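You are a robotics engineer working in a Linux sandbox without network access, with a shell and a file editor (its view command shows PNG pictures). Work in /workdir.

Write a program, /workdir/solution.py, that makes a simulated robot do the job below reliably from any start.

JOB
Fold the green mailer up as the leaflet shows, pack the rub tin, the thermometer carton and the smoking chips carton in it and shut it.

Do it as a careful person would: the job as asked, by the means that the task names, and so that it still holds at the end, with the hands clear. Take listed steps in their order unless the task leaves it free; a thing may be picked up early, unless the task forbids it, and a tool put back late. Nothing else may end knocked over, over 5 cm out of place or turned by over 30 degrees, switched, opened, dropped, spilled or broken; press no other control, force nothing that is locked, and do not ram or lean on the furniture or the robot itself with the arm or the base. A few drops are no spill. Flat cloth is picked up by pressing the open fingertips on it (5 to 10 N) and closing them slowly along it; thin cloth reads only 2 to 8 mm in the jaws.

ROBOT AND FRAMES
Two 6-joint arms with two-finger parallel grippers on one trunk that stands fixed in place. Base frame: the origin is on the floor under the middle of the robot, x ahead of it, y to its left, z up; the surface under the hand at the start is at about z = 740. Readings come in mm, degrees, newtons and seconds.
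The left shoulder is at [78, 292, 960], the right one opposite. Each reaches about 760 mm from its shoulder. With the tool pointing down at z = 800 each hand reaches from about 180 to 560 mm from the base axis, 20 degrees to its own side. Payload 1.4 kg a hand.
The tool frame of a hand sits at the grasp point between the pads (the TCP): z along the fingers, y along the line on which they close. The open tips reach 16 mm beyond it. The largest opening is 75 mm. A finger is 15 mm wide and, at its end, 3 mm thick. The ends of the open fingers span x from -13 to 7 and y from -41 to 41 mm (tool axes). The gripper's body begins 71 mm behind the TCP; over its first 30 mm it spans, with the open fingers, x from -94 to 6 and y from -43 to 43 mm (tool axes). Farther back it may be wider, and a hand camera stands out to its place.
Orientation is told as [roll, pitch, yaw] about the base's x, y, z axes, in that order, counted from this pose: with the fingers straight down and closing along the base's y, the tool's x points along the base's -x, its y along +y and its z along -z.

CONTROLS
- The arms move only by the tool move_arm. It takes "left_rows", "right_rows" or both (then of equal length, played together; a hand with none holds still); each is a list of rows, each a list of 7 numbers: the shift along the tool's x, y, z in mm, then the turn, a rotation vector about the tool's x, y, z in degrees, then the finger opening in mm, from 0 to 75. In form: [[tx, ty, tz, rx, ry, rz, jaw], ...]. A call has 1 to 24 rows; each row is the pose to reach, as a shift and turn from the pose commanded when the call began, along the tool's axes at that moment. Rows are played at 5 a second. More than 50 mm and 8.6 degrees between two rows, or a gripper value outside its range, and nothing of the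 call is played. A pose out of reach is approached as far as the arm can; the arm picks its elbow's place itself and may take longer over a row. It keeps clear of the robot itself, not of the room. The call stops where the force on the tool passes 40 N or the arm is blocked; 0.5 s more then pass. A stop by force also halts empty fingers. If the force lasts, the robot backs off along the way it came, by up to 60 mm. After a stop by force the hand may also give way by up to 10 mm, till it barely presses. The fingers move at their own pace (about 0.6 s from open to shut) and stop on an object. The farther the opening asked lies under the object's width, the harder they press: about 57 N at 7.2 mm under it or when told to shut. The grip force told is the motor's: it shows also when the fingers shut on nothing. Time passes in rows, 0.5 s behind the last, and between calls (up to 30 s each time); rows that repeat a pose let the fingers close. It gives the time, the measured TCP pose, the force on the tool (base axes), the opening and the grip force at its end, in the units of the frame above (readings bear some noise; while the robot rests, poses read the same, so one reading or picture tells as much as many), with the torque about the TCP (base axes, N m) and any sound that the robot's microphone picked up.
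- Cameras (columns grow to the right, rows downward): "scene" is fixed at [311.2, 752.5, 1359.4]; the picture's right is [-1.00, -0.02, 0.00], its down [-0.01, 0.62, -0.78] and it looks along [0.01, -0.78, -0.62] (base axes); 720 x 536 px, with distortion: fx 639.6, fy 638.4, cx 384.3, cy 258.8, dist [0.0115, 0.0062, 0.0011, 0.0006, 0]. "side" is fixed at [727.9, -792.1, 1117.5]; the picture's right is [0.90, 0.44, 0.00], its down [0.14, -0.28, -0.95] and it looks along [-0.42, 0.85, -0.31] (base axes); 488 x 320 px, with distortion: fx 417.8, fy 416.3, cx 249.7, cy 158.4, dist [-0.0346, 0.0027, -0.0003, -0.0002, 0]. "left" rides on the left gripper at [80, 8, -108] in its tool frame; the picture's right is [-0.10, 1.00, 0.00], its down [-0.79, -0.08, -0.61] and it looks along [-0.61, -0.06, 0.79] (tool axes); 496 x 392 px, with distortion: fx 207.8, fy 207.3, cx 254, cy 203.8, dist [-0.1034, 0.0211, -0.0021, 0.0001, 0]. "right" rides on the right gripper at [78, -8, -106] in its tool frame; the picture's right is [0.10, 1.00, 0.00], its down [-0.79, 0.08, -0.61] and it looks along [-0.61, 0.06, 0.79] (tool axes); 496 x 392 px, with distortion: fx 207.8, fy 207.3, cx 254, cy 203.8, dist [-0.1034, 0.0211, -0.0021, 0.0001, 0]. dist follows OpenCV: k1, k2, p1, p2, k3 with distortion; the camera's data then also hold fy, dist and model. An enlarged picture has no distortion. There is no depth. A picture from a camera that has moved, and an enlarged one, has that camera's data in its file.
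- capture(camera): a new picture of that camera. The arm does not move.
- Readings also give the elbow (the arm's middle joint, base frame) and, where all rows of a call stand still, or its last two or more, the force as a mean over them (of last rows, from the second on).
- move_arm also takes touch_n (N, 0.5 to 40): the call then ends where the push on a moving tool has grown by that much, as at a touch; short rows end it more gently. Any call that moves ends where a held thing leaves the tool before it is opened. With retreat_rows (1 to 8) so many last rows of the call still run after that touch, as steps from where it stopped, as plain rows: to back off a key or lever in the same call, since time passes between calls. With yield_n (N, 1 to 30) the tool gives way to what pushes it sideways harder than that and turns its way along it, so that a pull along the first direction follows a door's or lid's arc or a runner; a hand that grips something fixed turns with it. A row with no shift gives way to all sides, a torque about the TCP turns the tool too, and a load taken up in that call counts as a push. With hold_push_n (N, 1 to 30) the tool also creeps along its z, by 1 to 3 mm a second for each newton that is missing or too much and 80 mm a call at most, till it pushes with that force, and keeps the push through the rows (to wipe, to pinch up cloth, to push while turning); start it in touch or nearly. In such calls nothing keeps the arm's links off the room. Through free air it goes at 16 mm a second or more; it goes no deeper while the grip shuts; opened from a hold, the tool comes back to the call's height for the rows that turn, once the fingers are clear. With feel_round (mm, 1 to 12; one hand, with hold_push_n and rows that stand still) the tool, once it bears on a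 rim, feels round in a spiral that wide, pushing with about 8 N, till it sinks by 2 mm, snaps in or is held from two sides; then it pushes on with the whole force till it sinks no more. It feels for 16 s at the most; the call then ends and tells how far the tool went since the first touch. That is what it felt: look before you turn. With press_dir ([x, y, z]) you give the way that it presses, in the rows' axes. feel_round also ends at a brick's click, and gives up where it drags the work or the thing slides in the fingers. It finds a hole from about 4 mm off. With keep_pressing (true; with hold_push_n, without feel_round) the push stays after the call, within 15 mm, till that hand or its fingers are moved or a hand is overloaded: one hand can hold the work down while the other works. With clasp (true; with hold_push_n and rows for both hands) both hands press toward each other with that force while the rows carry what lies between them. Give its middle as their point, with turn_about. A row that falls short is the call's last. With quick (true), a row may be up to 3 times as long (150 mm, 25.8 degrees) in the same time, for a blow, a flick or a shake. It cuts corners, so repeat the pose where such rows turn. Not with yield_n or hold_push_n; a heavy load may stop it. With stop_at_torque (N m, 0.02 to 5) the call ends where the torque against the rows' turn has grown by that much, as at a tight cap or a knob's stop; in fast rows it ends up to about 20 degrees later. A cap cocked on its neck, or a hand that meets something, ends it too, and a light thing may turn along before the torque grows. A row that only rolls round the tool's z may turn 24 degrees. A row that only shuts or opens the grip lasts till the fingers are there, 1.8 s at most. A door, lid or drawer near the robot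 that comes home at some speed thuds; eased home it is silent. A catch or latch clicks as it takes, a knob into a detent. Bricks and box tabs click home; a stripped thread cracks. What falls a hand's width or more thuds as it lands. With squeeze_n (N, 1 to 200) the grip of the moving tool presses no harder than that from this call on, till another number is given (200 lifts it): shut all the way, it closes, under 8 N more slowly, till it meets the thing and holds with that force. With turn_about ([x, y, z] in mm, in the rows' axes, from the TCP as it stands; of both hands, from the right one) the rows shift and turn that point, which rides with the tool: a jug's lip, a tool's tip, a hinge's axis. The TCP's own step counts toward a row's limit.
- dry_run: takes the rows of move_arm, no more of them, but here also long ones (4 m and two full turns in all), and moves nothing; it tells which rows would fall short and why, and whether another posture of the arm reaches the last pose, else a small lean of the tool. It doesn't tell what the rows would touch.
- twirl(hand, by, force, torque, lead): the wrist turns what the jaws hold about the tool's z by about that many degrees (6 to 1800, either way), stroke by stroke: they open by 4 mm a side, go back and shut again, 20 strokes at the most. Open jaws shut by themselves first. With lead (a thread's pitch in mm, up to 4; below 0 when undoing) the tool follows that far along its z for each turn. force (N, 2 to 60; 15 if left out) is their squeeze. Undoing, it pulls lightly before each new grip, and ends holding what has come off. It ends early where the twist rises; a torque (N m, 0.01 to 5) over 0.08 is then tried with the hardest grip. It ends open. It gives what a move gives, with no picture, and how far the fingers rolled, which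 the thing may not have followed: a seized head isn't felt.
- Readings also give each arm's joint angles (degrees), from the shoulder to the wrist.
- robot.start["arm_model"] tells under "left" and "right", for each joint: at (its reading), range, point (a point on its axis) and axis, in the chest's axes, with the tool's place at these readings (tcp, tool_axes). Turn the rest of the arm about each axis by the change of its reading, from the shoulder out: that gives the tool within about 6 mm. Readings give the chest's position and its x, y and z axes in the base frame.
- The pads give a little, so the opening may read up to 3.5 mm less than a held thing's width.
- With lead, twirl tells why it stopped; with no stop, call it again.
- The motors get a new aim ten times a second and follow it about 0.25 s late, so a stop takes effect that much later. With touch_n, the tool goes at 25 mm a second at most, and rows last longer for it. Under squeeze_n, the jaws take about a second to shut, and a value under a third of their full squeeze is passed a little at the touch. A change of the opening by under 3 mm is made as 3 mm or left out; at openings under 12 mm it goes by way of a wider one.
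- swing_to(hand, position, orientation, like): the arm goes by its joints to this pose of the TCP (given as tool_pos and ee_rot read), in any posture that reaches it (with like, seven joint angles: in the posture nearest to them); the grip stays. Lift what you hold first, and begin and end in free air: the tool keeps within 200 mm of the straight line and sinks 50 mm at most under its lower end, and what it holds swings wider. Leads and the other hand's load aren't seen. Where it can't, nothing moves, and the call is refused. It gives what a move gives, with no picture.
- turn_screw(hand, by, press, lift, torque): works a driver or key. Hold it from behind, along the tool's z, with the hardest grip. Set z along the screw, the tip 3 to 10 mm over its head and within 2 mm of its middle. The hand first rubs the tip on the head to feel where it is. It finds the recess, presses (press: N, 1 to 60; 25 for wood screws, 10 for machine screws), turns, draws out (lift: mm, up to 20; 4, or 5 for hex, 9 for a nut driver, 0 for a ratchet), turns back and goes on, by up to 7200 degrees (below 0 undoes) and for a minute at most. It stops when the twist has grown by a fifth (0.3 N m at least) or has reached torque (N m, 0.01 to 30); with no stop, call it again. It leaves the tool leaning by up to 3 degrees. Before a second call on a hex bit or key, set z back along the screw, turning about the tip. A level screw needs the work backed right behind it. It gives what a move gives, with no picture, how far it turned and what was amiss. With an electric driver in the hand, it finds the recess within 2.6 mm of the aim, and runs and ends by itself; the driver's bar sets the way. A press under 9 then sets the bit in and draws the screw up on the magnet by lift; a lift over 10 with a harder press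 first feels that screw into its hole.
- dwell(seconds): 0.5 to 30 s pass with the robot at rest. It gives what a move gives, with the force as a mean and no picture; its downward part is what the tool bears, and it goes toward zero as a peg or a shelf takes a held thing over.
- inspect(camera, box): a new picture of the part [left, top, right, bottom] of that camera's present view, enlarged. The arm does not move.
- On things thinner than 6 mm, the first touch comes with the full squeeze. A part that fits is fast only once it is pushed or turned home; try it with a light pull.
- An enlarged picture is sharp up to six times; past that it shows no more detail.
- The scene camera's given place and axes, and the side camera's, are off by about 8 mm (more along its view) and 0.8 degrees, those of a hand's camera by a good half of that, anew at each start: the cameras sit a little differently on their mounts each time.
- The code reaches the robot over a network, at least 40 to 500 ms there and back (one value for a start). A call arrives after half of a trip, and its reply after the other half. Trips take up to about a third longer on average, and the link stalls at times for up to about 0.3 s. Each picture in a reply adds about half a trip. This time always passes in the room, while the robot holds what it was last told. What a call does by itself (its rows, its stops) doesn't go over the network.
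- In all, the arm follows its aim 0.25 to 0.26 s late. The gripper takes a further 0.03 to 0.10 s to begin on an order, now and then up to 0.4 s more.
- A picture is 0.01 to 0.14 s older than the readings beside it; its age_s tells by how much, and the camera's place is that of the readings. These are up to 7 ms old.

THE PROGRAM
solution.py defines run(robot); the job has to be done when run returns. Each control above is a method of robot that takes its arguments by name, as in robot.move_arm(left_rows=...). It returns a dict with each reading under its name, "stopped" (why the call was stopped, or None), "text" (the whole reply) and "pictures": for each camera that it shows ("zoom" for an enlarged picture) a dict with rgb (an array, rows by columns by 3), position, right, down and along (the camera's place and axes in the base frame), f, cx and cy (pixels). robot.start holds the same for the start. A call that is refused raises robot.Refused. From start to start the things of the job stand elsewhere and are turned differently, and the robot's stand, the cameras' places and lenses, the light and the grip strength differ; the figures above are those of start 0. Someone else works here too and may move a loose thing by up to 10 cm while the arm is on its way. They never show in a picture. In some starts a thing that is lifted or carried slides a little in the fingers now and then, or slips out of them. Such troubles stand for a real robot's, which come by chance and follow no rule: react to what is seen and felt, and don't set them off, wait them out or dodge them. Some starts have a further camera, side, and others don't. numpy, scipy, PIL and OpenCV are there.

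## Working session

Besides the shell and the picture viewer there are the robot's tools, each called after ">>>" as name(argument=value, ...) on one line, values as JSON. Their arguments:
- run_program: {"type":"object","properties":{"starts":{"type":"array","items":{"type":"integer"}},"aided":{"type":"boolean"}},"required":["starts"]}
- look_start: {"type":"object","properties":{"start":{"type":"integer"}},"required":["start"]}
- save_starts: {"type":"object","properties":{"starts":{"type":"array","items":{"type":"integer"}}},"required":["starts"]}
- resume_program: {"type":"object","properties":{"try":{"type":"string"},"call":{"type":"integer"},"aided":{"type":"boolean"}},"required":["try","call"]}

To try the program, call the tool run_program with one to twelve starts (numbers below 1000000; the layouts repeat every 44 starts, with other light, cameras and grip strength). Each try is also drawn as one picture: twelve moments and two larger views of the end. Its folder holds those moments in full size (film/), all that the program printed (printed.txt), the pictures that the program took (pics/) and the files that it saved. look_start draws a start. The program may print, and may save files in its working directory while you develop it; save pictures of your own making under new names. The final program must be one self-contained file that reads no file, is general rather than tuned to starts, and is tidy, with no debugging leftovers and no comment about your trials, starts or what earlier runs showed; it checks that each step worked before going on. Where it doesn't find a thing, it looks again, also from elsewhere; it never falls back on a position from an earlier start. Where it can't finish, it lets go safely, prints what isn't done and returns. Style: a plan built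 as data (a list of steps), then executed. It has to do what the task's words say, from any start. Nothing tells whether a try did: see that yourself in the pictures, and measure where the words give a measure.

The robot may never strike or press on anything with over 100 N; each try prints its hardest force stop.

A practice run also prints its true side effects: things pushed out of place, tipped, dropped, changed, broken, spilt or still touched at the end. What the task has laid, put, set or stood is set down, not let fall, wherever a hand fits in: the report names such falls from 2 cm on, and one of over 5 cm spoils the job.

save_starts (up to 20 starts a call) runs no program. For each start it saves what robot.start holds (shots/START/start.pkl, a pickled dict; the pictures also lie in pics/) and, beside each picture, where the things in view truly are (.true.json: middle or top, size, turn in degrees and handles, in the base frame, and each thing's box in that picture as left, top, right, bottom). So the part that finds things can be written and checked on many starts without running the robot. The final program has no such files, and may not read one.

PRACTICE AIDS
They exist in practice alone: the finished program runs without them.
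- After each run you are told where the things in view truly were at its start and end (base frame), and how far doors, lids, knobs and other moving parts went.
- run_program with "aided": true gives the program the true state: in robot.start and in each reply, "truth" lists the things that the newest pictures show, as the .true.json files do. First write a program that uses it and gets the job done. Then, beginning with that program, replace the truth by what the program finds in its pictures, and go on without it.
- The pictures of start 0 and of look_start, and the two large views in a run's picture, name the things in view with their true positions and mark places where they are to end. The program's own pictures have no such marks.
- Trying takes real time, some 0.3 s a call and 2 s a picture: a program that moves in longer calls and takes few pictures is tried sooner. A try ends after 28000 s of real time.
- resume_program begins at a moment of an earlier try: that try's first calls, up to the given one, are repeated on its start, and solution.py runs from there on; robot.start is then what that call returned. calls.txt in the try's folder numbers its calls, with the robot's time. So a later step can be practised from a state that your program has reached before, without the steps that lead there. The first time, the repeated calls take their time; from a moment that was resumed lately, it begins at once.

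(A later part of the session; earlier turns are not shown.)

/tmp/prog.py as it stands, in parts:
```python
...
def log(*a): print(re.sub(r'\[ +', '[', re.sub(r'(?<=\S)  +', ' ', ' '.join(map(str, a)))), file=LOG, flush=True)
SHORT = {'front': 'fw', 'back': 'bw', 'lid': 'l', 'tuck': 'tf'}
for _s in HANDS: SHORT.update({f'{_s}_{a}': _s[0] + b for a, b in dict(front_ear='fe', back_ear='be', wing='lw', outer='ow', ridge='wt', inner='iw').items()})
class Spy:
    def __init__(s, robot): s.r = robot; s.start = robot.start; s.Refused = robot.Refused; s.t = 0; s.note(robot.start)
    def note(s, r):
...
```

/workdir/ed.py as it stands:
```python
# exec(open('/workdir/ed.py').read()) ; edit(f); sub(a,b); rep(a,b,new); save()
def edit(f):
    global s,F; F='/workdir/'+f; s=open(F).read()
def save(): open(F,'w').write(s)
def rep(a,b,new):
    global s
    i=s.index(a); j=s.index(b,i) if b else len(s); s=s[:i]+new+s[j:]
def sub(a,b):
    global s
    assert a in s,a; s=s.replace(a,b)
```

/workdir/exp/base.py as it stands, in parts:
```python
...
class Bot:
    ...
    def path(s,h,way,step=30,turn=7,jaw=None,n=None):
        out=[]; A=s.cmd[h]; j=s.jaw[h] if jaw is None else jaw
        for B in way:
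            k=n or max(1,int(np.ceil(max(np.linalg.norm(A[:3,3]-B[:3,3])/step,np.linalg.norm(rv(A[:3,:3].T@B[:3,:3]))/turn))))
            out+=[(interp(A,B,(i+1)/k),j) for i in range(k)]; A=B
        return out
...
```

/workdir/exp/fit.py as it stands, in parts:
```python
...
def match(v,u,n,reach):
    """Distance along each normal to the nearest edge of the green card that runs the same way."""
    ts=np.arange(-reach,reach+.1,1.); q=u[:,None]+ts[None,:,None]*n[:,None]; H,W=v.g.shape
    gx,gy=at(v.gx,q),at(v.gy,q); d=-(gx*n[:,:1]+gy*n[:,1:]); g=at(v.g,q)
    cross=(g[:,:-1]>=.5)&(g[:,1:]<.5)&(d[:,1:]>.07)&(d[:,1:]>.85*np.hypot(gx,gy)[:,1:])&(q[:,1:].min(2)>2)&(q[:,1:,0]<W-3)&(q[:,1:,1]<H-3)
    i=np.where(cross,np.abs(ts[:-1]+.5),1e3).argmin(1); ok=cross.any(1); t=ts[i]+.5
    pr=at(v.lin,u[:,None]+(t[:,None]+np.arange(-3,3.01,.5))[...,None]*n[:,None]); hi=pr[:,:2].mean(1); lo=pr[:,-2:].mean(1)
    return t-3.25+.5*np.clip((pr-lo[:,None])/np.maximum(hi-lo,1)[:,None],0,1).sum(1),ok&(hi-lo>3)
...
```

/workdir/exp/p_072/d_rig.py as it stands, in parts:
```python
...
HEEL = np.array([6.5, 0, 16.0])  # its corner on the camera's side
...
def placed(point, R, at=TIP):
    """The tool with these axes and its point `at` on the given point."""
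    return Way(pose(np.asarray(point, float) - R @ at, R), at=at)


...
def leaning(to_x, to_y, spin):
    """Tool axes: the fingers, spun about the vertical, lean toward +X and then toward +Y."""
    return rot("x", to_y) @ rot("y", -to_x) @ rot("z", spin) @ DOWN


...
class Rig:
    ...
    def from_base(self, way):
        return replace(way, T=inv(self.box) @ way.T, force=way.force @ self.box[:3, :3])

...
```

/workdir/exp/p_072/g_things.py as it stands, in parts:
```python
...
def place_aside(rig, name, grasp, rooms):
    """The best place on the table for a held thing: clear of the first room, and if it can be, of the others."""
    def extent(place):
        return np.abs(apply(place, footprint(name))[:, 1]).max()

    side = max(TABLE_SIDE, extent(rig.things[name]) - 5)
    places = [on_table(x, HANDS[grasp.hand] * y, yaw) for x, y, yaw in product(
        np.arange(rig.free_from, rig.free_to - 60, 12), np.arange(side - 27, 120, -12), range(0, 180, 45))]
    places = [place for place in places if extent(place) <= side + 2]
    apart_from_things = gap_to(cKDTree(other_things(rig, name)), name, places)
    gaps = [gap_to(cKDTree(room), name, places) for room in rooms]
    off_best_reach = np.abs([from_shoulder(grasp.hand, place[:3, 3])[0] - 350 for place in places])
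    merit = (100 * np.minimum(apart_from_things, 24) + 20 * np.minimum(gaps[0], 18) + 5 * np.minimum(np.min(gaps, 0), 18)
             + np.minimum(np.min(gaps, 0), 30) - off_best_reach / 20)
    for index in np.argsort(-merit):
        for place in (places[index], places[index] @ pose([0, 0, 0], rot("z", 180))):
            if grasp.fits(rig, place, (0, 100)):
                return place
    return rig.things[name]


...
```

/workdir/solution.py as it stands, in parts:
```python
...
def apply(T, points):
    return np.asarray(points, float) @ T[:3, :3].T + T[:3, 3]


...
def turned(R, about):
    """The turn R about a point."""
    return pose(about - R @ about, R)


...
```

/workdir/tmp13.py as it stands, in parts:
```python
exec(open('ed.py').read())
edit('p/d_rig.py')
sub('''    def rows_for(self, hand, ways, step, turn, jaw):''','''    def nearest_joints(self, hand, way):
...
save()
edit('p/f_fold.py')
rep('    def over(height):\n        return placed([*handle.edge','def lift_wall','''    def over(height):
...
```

```bash
cd /workdir && cat p/c_vision.py
```

```text
# ---------------------------------------------------------------- pictures

def sample(image, pixels):
    return ndimage.map_coordinates(image, [pixels[..., 1], pixels[..., 0]], order=1, mode="nearest")


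def told_pose(picture):
    """The camera's pose as the picture's data give it."""
    u, _, vt = np.linalg.svd(np.stack([picture[k] for k in ("right", "down", "along")], 1))
    return pose(picture["position"], u @ vt)


class View:
    """A picture with the camera's pose T. A fit may move T by slack (mm, degrees about pivot)."""

    def __init__(self, picture, T, slack, pivot, from_hand):
        self.rgb, self.T, self.slack, self.pivot, self.from_hand = picture["rgb"], T, slack, pivot, from_hand
        self.focal = np.array([picture["f"], picture.get("fy", picture["f"])], float)
        self.centre = np.array([picture["cx"], picture["cy"]], float)
        self.distortion = np.array(picture.get("dist", np.zeros(5)), float)
        self.smooth = cv2.GaussianBlur(self.rgb.astype(np.float32), (0, 0), 0.7)
        self.excess = self.smooth @ np.float32([-0.75, 1, -0.25])
        self.green = np.clip((self.excess / (self.smooth.mean(2) + 20) - 0.1) / 0.2, 0, 1)
        self.slope = np.gradient(cv2.GaussianBlur(self.green, (0, 0), 1.2))[::-1]
        light = self.smooth.max(2)
        self.dark = np.float32((light < 0.5 * np.percentile(light, 75)) & (self.green < 0.5))

    def project(self, points, T=None):
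        local = apply(inv(self.T if T is None else T), points)
        x, y = (local[..., i] / np.maximum(local[..., 2], 1) for i in (0, 1))
        r2 = np.minimum(x * x + y * y, 4)
        k1, k2, p1, p2, k3 = self.distortion
        gain = 1 + r2 * (k1 + r2 * (k2 + r2 * k3))
        bent = np.stack([x * gain + 2 * p1 * x * y + p2 * (r2 + 2 * x * x),
                         y * gain + 2 * p2 * x * y + p1 * (r2 + 2 * y * y)], -1)
        return bent * self.focal + self.centre

    def rays(self, pixels):
        """In the camera's frame, with unit depth."""
        bent = (np.reshape(pixels, (-1, 1, 2)) - self.centre) / self.focal
        flat = cv2.undistortPointsIter(bent, np.eye(3), self.distortion, None, None, (3, 30, 1e-9))
        return np.c_[flat[:, 0], np.ones(len(flat))]

    def cast(self, rays, height, T=None):
        """Where rays meet the level plane at this height."""
        T = self.T if T is None else T
        way = rays @ T[:3, :3].T
        return T[:3, 3] + way * ((height - T[2, 3]) / np.minimum(way[:, 2], -1e-3))[:, None]

    def within(self, pixels, border=3):
        return (pixels > border).all(-1) & (pixels < np.array(self.green.shape[::-1]) - 1 - border).all(-1)

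    def edge_offset(self, pixels, normals):
        """How far along each normal the green ends, to a fraction of a pixel, and its contrast."""
        profile = sample(self.excess, pixels[:, None] + np.arange(-3, 3.1, 0.5)[:, None] * normals[:, None])
        inside, outside = profile[:, :2].mean(1), profile[:, -2:].mean(1)
        share = (profile - outside[:, None]) / np.maximum(inside - outside, 1)[:, None]
        return 0.5 * np.clip(share, 0, 1).sum(1) - 3.25, inside - outside

    def nearest_edge(self, pixels, normals, reach):
        """Distance along each normal to the nearest edge of green that runs the same way."""
        steps = np.arange(-reach, reach + 0.1)
        path = pixels[:, None] + steps[:, None] * normals[:, None]
        gx, gy, green = (sample(image, path) for image in (*self.slope, self.green))
        fall = -(gx * normals[:, :1] + gy * normals[:, 1:])
        clear = (fall > np.maximum(0.07, 0.85 * np.hypot(gx, gy))) & self.within(path, 2)
        edge = (green[:, :-1] >= 0.5) & (green[:, 1:] < 0.5) & clear[:, 1:]
        coarse = steps[np.where(edge, np.abs(steps[:-1] + 0.5), 1e3).argmin(1)] + 0.5
        fine, contrast = self.edge_offset(pixels + coarse[:, None] * normals, normals)
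        return coarse + fine, edge.any(1) & (contrast > 3)


def carried_by(name):
    return [] if name is None else [name] + carried_by(PANELS[name].parent)


_rims = [along_outline(np.array(panel.outline, float), 3.0) for panel in PANELS.values()]
RIM_POINTS, RIM_NORMALS = (np.vstack(part) for part in zip(*_rims))
RIM_PANELS = np.concatenate([[name] * len(rim[0]) for name, rim in zip(PANELS, _rims)])
MOVED_BY = {hinge: np.array([hinge in carried_by(name) for name in RIM_PANELS]) for hinge in PANELS}


def meets_card(eye, points, folded):
    """Whether the rays from the eye through the points meet a panel."""
    met = np.zeros(len(points), bool)
    for name, F in folded.items():
        start, way = apply(inv(F), eye), (points - eye) @ F[:3, :3]
        depth = (3.0 * (start[2] > 1.5) - start[2]) / np.where(np.abs(way[:, 2]) < 1e-6, 1e-6, way[:, 2])
        corners = np.array(PANELS[name].outline, float)
        sides = np.roll(corners, -1, 0) - corners
        offset = (start[:2] + way[:, :2] * depth[:, None])[:, None] - corners
        met |= (depth > 0) & (sides[:, 0] * offset[..., 1] - sides[:, 1] * offset[..., 0] >= 0).all(1)
    return met


def silhouette(view, T, folded):
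    """The rim points that outline the mailer for a camera at T in the box's frame.

    Gives their numbers, places, pixels, outward normals in the picture and weights.
    """
    F = np.array([folded[name] for name in RIM_PANELS])
    R, eye = F[:, :3, :3], T[:3, 3]
    above = ((eye - F[:, :3, 3]) * R[:, :, 2]).sum(1) - 1.5
    points = np.einsum("nij,nj->ni", R, np.c_[RIM_POINTS, 3.0 * (above > 0)]) + F[:, :3, 3]
    normals = np.einsum("nij,nj->ni", R[:, :, :2], RIM_NORMALS)
    tangents = np.cross(R[:, :, 2], normals)
    aside = np.cross(tangents, points - eye)
    aside *= (np.sign((aside * normals).sum(1)) / (np.linalg.norm(aside, axis=1) + 1e-9))[:, None]
    local, pixels = apply(inv(T), points), view.project(points, T)
    distance = np.linalg.norm(local, axis=1)
    index = np.flatnonzero((local[:, 2] > np.maximum(15, np.hypot(*local.T[:2]) / 1.7))
                           & view.within(pixels) & (np.abs(above) > 0.1 * distance))
    for beyond in (1.5, 4):
        step = aside[index] * (beyond * distance[index] / view.focal[0])[:, None]
        index = index[~meets_card(eye, points[index] + step, folded)]
    points, pixels = points[index], pixels[index]
    run = view.project(points + tangents[index], T) - pixels
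    scale = np.linalg.norm(run, axis=1) + 1e-9
    out = np.c_[run[:, 1], -run[:, 0]] / scale[:, None]
    out *= np.sign((out * (view.project(points + aside[index], T) - pixels)).sum(1))[:, None]
    return index, points, pixels, out, np.clip(scale, 0.2, 1.5)


@dataclass
class Fit:
    box: np.ndarray
    angles: dict
    camera_moves: list
    matched: int  # rim points that lie on an edge of green
    missed: int  # rim points that do not, though a hand's camera has them in plain view

    @property
    def score(self):
        return self.matched - self.missed

    @property
    def sound(self):
        return self.matched > 80 and self.matched > 1.5 * self.missed


def fit_mailer(views, box, angles, free, slack):
    """Fits the mailer's place, the creases in free (name: spread) and the cameras' small errors."""
    first_camera = 3 + len(free)
    spread = np.r_[slack[0], slack[0], slack[1], list(free.values()),
                   [s for view in views for s in np.repeat(view.slack, 3)]]
    x = np.zeros(len(spread))

    def unpack():
        now = {**angles, **{name: angles.get(name, 0) + x[3 + i] for i, name in enumerate(free)}}
        moves = [twist(move) for move in x[first_camera:].reshape(-1, 6)]
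        moves = [shifted(turned(D[:3, :3], view.pivot), D[:3, 3]) for D, view in zip(moves, views)]
        return box @ twist([x[0], x[1], 0, 0, 0, x[2]]), now, moves

    for scale in np.repeat([20, 12, 6, 3, 1.5, 0.8], 3):
        B, now, moves = unpack()
        folded = frames(now)
        normal, slope, matched, missed = np.diag(spread ** -2.0), -x / spread ** 2, 0, 0
        for i, (view, move) in enumerate(zip(views, moves)):
            T = inv(B) @ move @ view.T
            index, points, pixels, out, weight = silhouette(view, T, folded)
            if len(index) < 5:
                continue
            error, found = view.nearest_edge(pixels, out, int(2.5 * scale + 2))
            matched += (found & (np.abs(error) < 1.3)).sum()
            if view.from_hand:
                hidden = sample(view.dark, pixels - 3 * out) + sample(view.dark, pixels + 3 * out) > 0
                missed += (~hidden & ~(found & (np.abs(error) < 3))).sum()
            gain = np.stack([((view.project(points + 0.1 * e, T) - pixels) * out).sum(1) / 0.1
                             for e in np.eye(3)], 1)
            J = np.zeros((len(index), len(x)))
            J[:, :2], J[:, 2] = gain[:, :2], np.radians(np.cross(points, gain)[:, 2])
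            for column, name in enumerate(free, 3):
                panel = PANELS[name]
                F = folded[panel.parent]
                axis = F[:3, :3] @ [panel.outward[1], -panel.outward[0], 0]
                lever = points - apply(F, np.r_[panel.hinge, 1.5])
                J[:, column] = MOVED_BY[name][index] * np.radians(np.cross(lever, gain) @ axis)
            gain = gain @ B[:3, :3].T
            column = first_camera + 6 * i
            J[:, column:column + 6] = -np.c_[gain, np.radians(np.cross(apply(B, points) - view.pivot, gain))]
            weight = found * weight / (1 + (error / scale) ** 2) ** 2 / max(scale, 1.6) ** 2
            normal += J.T @ (J * weight[:, None])
            slope += J.T @ (weight * error)
        x += np.linalg.solve(normal, slope)
    return Fit(*unpack(), int(matched), int(missed))


def search_mailer(views, box, angles, reach, turn):
    """The place within reach and turn of box at which the mailer best fills the green in the views."""
    folded = frames(angles)
    shifts = np.arange(-reach, reach + 1, 20.0)
    shifts = np.array([(x, y, 0) for x in shifts for y in shifts])
    yaws = np.arange(-turn, turn + 1, 10.0)
    scores = np.zeros((len(yaws), len(shifts)))
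    every = slice(None, None, 13)
    flat_inside, flat_outside = (np.c_[RIM_POINTS + d * RIM_NORMALS, np.full(len(RIM_POINTS), 1.5)][every]
                                 for d in (-14, 14))
    F = np.array([folded[name] for name in RIM_PANELS[every]])
    inside, outside = (np.einsum("nij,nj->ni", F[:, :3, :3], points) + F[:, :3, 3]
                       for points in (flat_inside, flat_outside))
    for view in views:
        bare = outside[~meets_card(apply(inv(box), view.T[:3, 3]), outside, folded)]
        for i, yaw in enumerate(yaws):
            for points, sign in ((inside, 1), (bare, -1)):
                pixels = view.project(apply(box, points @ rot("z", yaw).T) + shifts[:, None])
                scores[i] += sign * (sample(view.green, pixels) * view.within(pixels)).sum(1)
    i, j = np.unravel_index(scores.argmax(), scores.shape)
    return shifted(box @ pose([0, 0, 0], rot("z", yaws[i])), shifts[j])


BLANK_POINTS, BLANK_NORMALS = along_outline(BLANK, 1.0)


def locate_camera(view, T):
    """The camera's pose in the flat blank's frame, from the guess T; None if too little is seen."""
    mask = (view.green > 0.5).astype(np.uint8)
    outlines = [c[:, 0] for c in cv2.findContours(mask, cv2.RETR_EXTERNAL, cv2.CHAIN_APPROX_NONE)[0]
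                if cv2.contourArea(c) > 1500]
    if not outlines:
        return None
    pixels = np.vstack(outlines).astype(float)
    pixels = pixels[view.within(pixels)]
    slope = np.gradient(cv2.GaussianBlur(mask.astype(np.float32), (0, 0), 2))[::-1]
    out = -np.stack([sample(s, pixels) for s in slope], 1)
    out /= np.linalg.norm(out, axis=1, keepdims=True) + 1e-9
    offset, contrast = view.edge_offset(pixels, out)
    light = view.smooth.mean(2)
    keep = (sample(light, pixels + 5 * out) > 0.62 * sample(light, pixels - 4 * out)) & (contrast > 6)
    if keep.sum() < 300:
        return None
    pixels, out = (pixels + offset[:, None] * out)[keep], out[keep]
    rays = [view.rays(p) for p in (pixels, pixels + out, pixels + np.c_[-out[:, 1], out[:, 0]])]
    for scale in np.repeat([40, 20, 8, 3, 1.2, 0.7], 4):
        points, beyond, ahead = (view.cast(r, 3, T)[:, :2] for r in rays)
        normals = (ahead - points)[:, ::-1] * [1, -1]
        normals /= np.linalg.norm(normals, axis=1, keepdims=True) + 1e-9
        grain = ((beyond - points) * normals).sum(1)
        normals, grain = normals * np.sign(grain)[:, None], np.maximum(np.abs(grain), 1e-3)
        nearest = cKDTree(np.c_[BLANK_POINTS, BLANK_NORMALS * scale]).query(np.c_[points, normals * scale])[1]
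        target, across = BLANK_POINTS[nearest], BLANK_NORMALS[nearest]
        use = ((np.linalg.norm(points - T[:2, 3], axis=1) < 650) & ((normals * across).sum(1) > 0.6)
               & (np.linalg.norm(points - target, axis=1) < 3 * scale * np.maximum(grain, 1) + 1))

        def errors(x):
            moved = view.cast(rays[0][use], 3, T @ twist(x))[:, :2]
            return ((moved - target[use]) * across[use]).sum(1) / grain[use]

        error = errors(np.zeros(6))
        J = np.stack([(errors(1e-3 * e) - error) / 1e-3 for e in np.eye(6)], 1)
        weight = 1 / (1 + (error / scale) ** 2)
        damping = np.diag([1, 1, 1, 9, 9, 9]) * 0.02 * scale ** 2
        T = T @ twist(-np.linalg.solve(J.T @ (J * weight[:, None]) + damping, J.T @ (weight * error)))
    return T if (np.abs(error) < 1).sum() > 300 else None


def fingertip_pixels(expected, brightness):
    """The ends of the dark fingers near the expected pixels."""
    tips = []
    for corner in expected.astype(int) - 25:
        window = brightness[corner[1]:corner[1] + 65, corner[0]:corner[0] + 51]
        window = cv2.resize(window, None, fx=4, fy=4, interpolation=cv2.INTER_CUBIC)
        labels = ndimage.label(window < (np.percentile(window[-60:], 10) + np.median(window[:60])) / 2)[0]
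        rows, columns = np.nonzero(labels == np.bincount(labels[-1], labels[-1] > 0).argmax())
        tips.append(corner - 0.5 + np.array([columns[rows < rows.min() + 6].mean() + 0.5, rows.min()]) / 4)
    return np.array(tips)


def outlines_of(mask):
    return cv2.findContours(mask, cv2.RETR_EXTERNAL, cv2.CHAIN_APPROX_SIMPLE)[0]


def without_spurs(outline, shape):
    """What is left of a patch without the thin streaks, such as reflections, that hang on it."""
    patch = cv2.drawContours(np.zeros(shape, np.uint8), [outline], 0, 1, cv2.FILLED)
    depth = cv2.distanceTransform(patch, cv2.DIST_L2, 5)
    radius = 0.4 * depth.max()
    kept = patch & (cv2.distanceTransform(np.uint8(depth < radius), cv2.DIST_L2, 5) < 1.5 * radius)
    return outlines_of(kept) if kept.sum() < 0.98 * patch.sum() else ()


def blobs_of(view, thing):
    """Outlines of the patches of the thing's colour, for bold colour, for pale colour and for colour with glare."""
    brightness = view.smooth.mean(2)
    grey = (np.ptp(view.smooth, axis=2) < 0.3 * brightness) & (brightness > np.median(brightness))
    cast = np.median(view.smooth[grey], 0) if grey.sum() > 500 else np.ones(3)
    balanced = view.smooth * np.float32(cast.mean() / cast)
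    hue, _, value = cv2.split(cv2.cvtColor(balanced, cv2.COLOR_RGB2HSV))
    colour = np.ptp(balanced, axis=2) / (value + 10) * (np.abs(wrapped(hue - thing.hue)) < thing.hue_spread)
    masks = [colour > level for level in (0.55, 0.38, 0.24, 0.14)]
    for mask in masks + [masks[-1] | (value > 205)]:
        mask = cv2.morphologyEx(np.uint8(mask), cv2.MORPH_CLOSE, np.ones((5, 5)))
        mask = cv2.drawContours(mask, outlines_of(mask), -1, 1, cv2.FILLED)
        for outline in outlines_of(cv2.morphologyEx(mask, cv2.MORPH_OPEN, np.ones((3, 3)))):
            x, y, width, height = cv2.boundingRect(outline)
            if 120 < cv2.contourArea(outline) < 4 * masks[-1][y:y + height, x:x + width].sum():
                yield outline
                yield from without_spurs(outline, mask.shape)


COMPASS = np.array([cs(a) for a in range(0, 360, 10)]).T


def outline_errors(view, hull, corners):
    """By how many pixels a patch falls short of a body's corners, all round but where the picture ends."""
    local = apply(inv(view.T), corners)
    body, patch = local[:, :2] / np.maximum(local[:, 2:], 1) @ COMPASS, view.rays(hull)[:, :2] @ COMPASS
    errors = (body.max(0) - patch.max(0)) * view.focal[0] - 0.5
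    return np.where(view.within(hull[patch.argmax(0)], 1), errors, np.minimum(errors, 0.05 * errors))


def find_thing(view, thing, floor=TABLE):
    """The thing lying level at this height: (how far off it may be, its pose), or None."""
    found = []
    length, width, height = thing.size
    for outline in blobs_of(view, thing):
        hull = cv2.convexHull(outline)[:, 0].astype(np.float32)
        top = view.cast(view.rays(hull), floor + height / 2)
        (x, y), sides, yaw = cv2.minAreaRect(top[:, :2].astype(np.float32))
        if not (0.75 < max(sides) / length < 1.45 and 0.6 < min(sides) / width < 2 and 100 < x < 760
                and abs(y) < 560 and cv2.contourArea(outline) > 0.6 * cv2.contourArea(hull)):
            continue

        def place(p):
            return pose([p[0], p[1], floor], rot("z", p[2]))

        fit = least_squares(lambda p: outline_errors(view, hull, apply(place(p), thing.corners())),
                            [x, y, yaw + 90 * (sides[0] < sides[1])], loss="soft_l1")
        grain = np.linalg.norm(top.mean(0) - view.T[:3, 3]) / view.focal[0]
        misfit = np.sqrt(np.mean(fit.fun ** 2)) * grain + 1.5 * (not view.within(hull, 1).all())
        if misfit < 3 + grain:
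            found.append((misfit + grain + view.slack[0] / 2, place(fit.x)))
    return min(found, key=lambda f: f[0], default=None)


def leaflet_distance(view, box):
    """The x of the nearest green picture of the leaflet, as if it lay on the table; None if unseen."""
    rows, columns = np.nonzero(cv2.erode((view.green > 0.3).astype(np.uint8), np.ones((3, 3))))
    if not len(rows):
        return None
    points = view.cast(view.rays(np.c_[columns, rows]), TABLE)
    local = apply(inv(box), points)[:, :2]
    distance, nearest = cKDTree(BLANK_POINTS).query(local)
    off_blank = (distance > 30) & (((local - BLANK_POINTS[nearest]) * BLANK_NORMALS[nearest]).sum(1) > 0)
    ahead = points[off_blank & (points[:, 0] > 500) & (points[:, 0] < 1000) & (np.abs(points[:, 1]) < 420), 0]
    return np.sort(ahead)[5] if len(ahead) > 100 else None
```

```bash
cd /workdir && awk 'length>120{print FNR": "$0}' solution.py; python3 - <<'EOF'
import glob,re,os
L={}
for d in sorted(glob.glob('/workdir/runs/*_start*')):
    n,s=re.match(r'.*/(\d+)_start(\d+)',d).groups(); f=d+'/log.txt'
    if not os.path.exists(f): continue
    t=open(f).read()
    if '## 0 ' in t and 'shut the lid' in t or ('## 0 ' in t and 'FAILED' in t and int(n)>=55): L.setdefault(int(s)%44,[]).append(n[1:]+('F' if 'FAILED' in t else ''))
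print({k:L.get(k) for k in range(44)})
print(sorted({int(re.search(r'start(\d+)',d)[1]) for d in glob.glob('/workdir/runs/*_start*')}))
EOF
```

```text
896:     """Beside the box, where the hands are out of each other's way and their cameras see it; above it if it is turned."""
1187:     """Bends a flat flap up: one fingertip presses beside its crease, the other bears on its edge, and the hand rolls."""
1942:         return rig.from_base(placed(apply(P, [-6 - self.off_centre, 0, 6.5]), P[:3, :3] @ leaning(self.tilt, 0, 0), HEEL))
2122:     merit = (100 * np.minimum(apart_from_things, 24) + 20 * np.minimum(gaps[0], 18) + 5 * np.minimum(np.min(gaps, 0), 18)
{0: ['58F', '61F', '64', '70'], 1: ['66'], 2: ['62', '65'], 3: ['66'], 4: ['66'], 5: ['58F', '61F', '66'], 6: ['65'], 7: ['66F'], 8: None, 9: ['70'], 10: ['62'], 11: ['65'], 12: ['58F', '61F', '64'], 13: ['70'], 14: ['70'], 15: None, 16: ['61F'], 17: ['66', '70'], 18: ['66'], 19: ['66'], 20: ['62'], 21: None, 22: ['70'], 23: ['58F', '61F', '64'], 24: ['65'], 25: ['70'], 26: ['62'], 27: None, 28: None, 29: None, 30: None, 31: None, 32: None, 33: None, 34: None, 35: ['64F', '65'], 36: None, 37: None, 38: ['61F'], 39: ['62F', '64F', '65'], 40: None, 41: None, 42: None, 43: ['70F']}
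[0, 1, 2, 3, 4, 5, 6, 7, 10, 11, 12, 16, 17, 18, 19, 20, 22, 23, 24, 26, 28, 35, 38, 39, 44, 53, 57, 58, 60, 61, 66, 69, 87, 104]
```

```bash
cd /workdir && cat > e1.py <<'EOF'
exec(open('/workdir/ed.py').read())
edit('p/d_rig.py')
sub('''"""Beside the box, where the hands are out of each other's way and their cameras see it; above it if it is turned."""''',
    '''"""Beside the box, or above it if it is turned: the hands are out of each other's way and their cameras see it."""''')
save()
edit('p/f_fold.py')
sub('''"""Bends a flat flap up: one fingertip presses beside its crease, the other bears on its edge, and the hand rolls."""''',
    '''"""Bends a flat flap up: one fingertip presses beside its crease, the other on its edge, and the hand rolls."""''')
save()
edit('p/g_things.py')
sub('''        return rig.from_base(placed(apply(P, [-6 - self.off_centre, 0, 6.5]), P[:3, :3] @ leaning(self.tilt, 0, 0), HEEL))
''','''        point = apply(P, [-6 - self.off_centre, 0, 6.5])
        return rig.from_base(placed(point, P[:3, :3] @ leaning(self.tilt, 0, 0), HEEL))
''')
rep('''    merit = (100 * np.minimum(apart_from_things''','''    for index in np.argsort(-merit):''','''    least_gap = np.min(gaps, 0)
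    merit = (100 * np.minimum(apart_from_things, 24) + 20 * np.minimum(gaps[0], 18) + 5 * np.minimum(least_gap, 18)
             + np.minimum(least_gap, 30) - off_best_reach / 20)
''')
save()
EOF
python3 e1.py; ./build.py final; awk 'length>120{print FNR": "$0}' solution.py; ./build.py dev
```

```text
2284 lines
2387 lines
```

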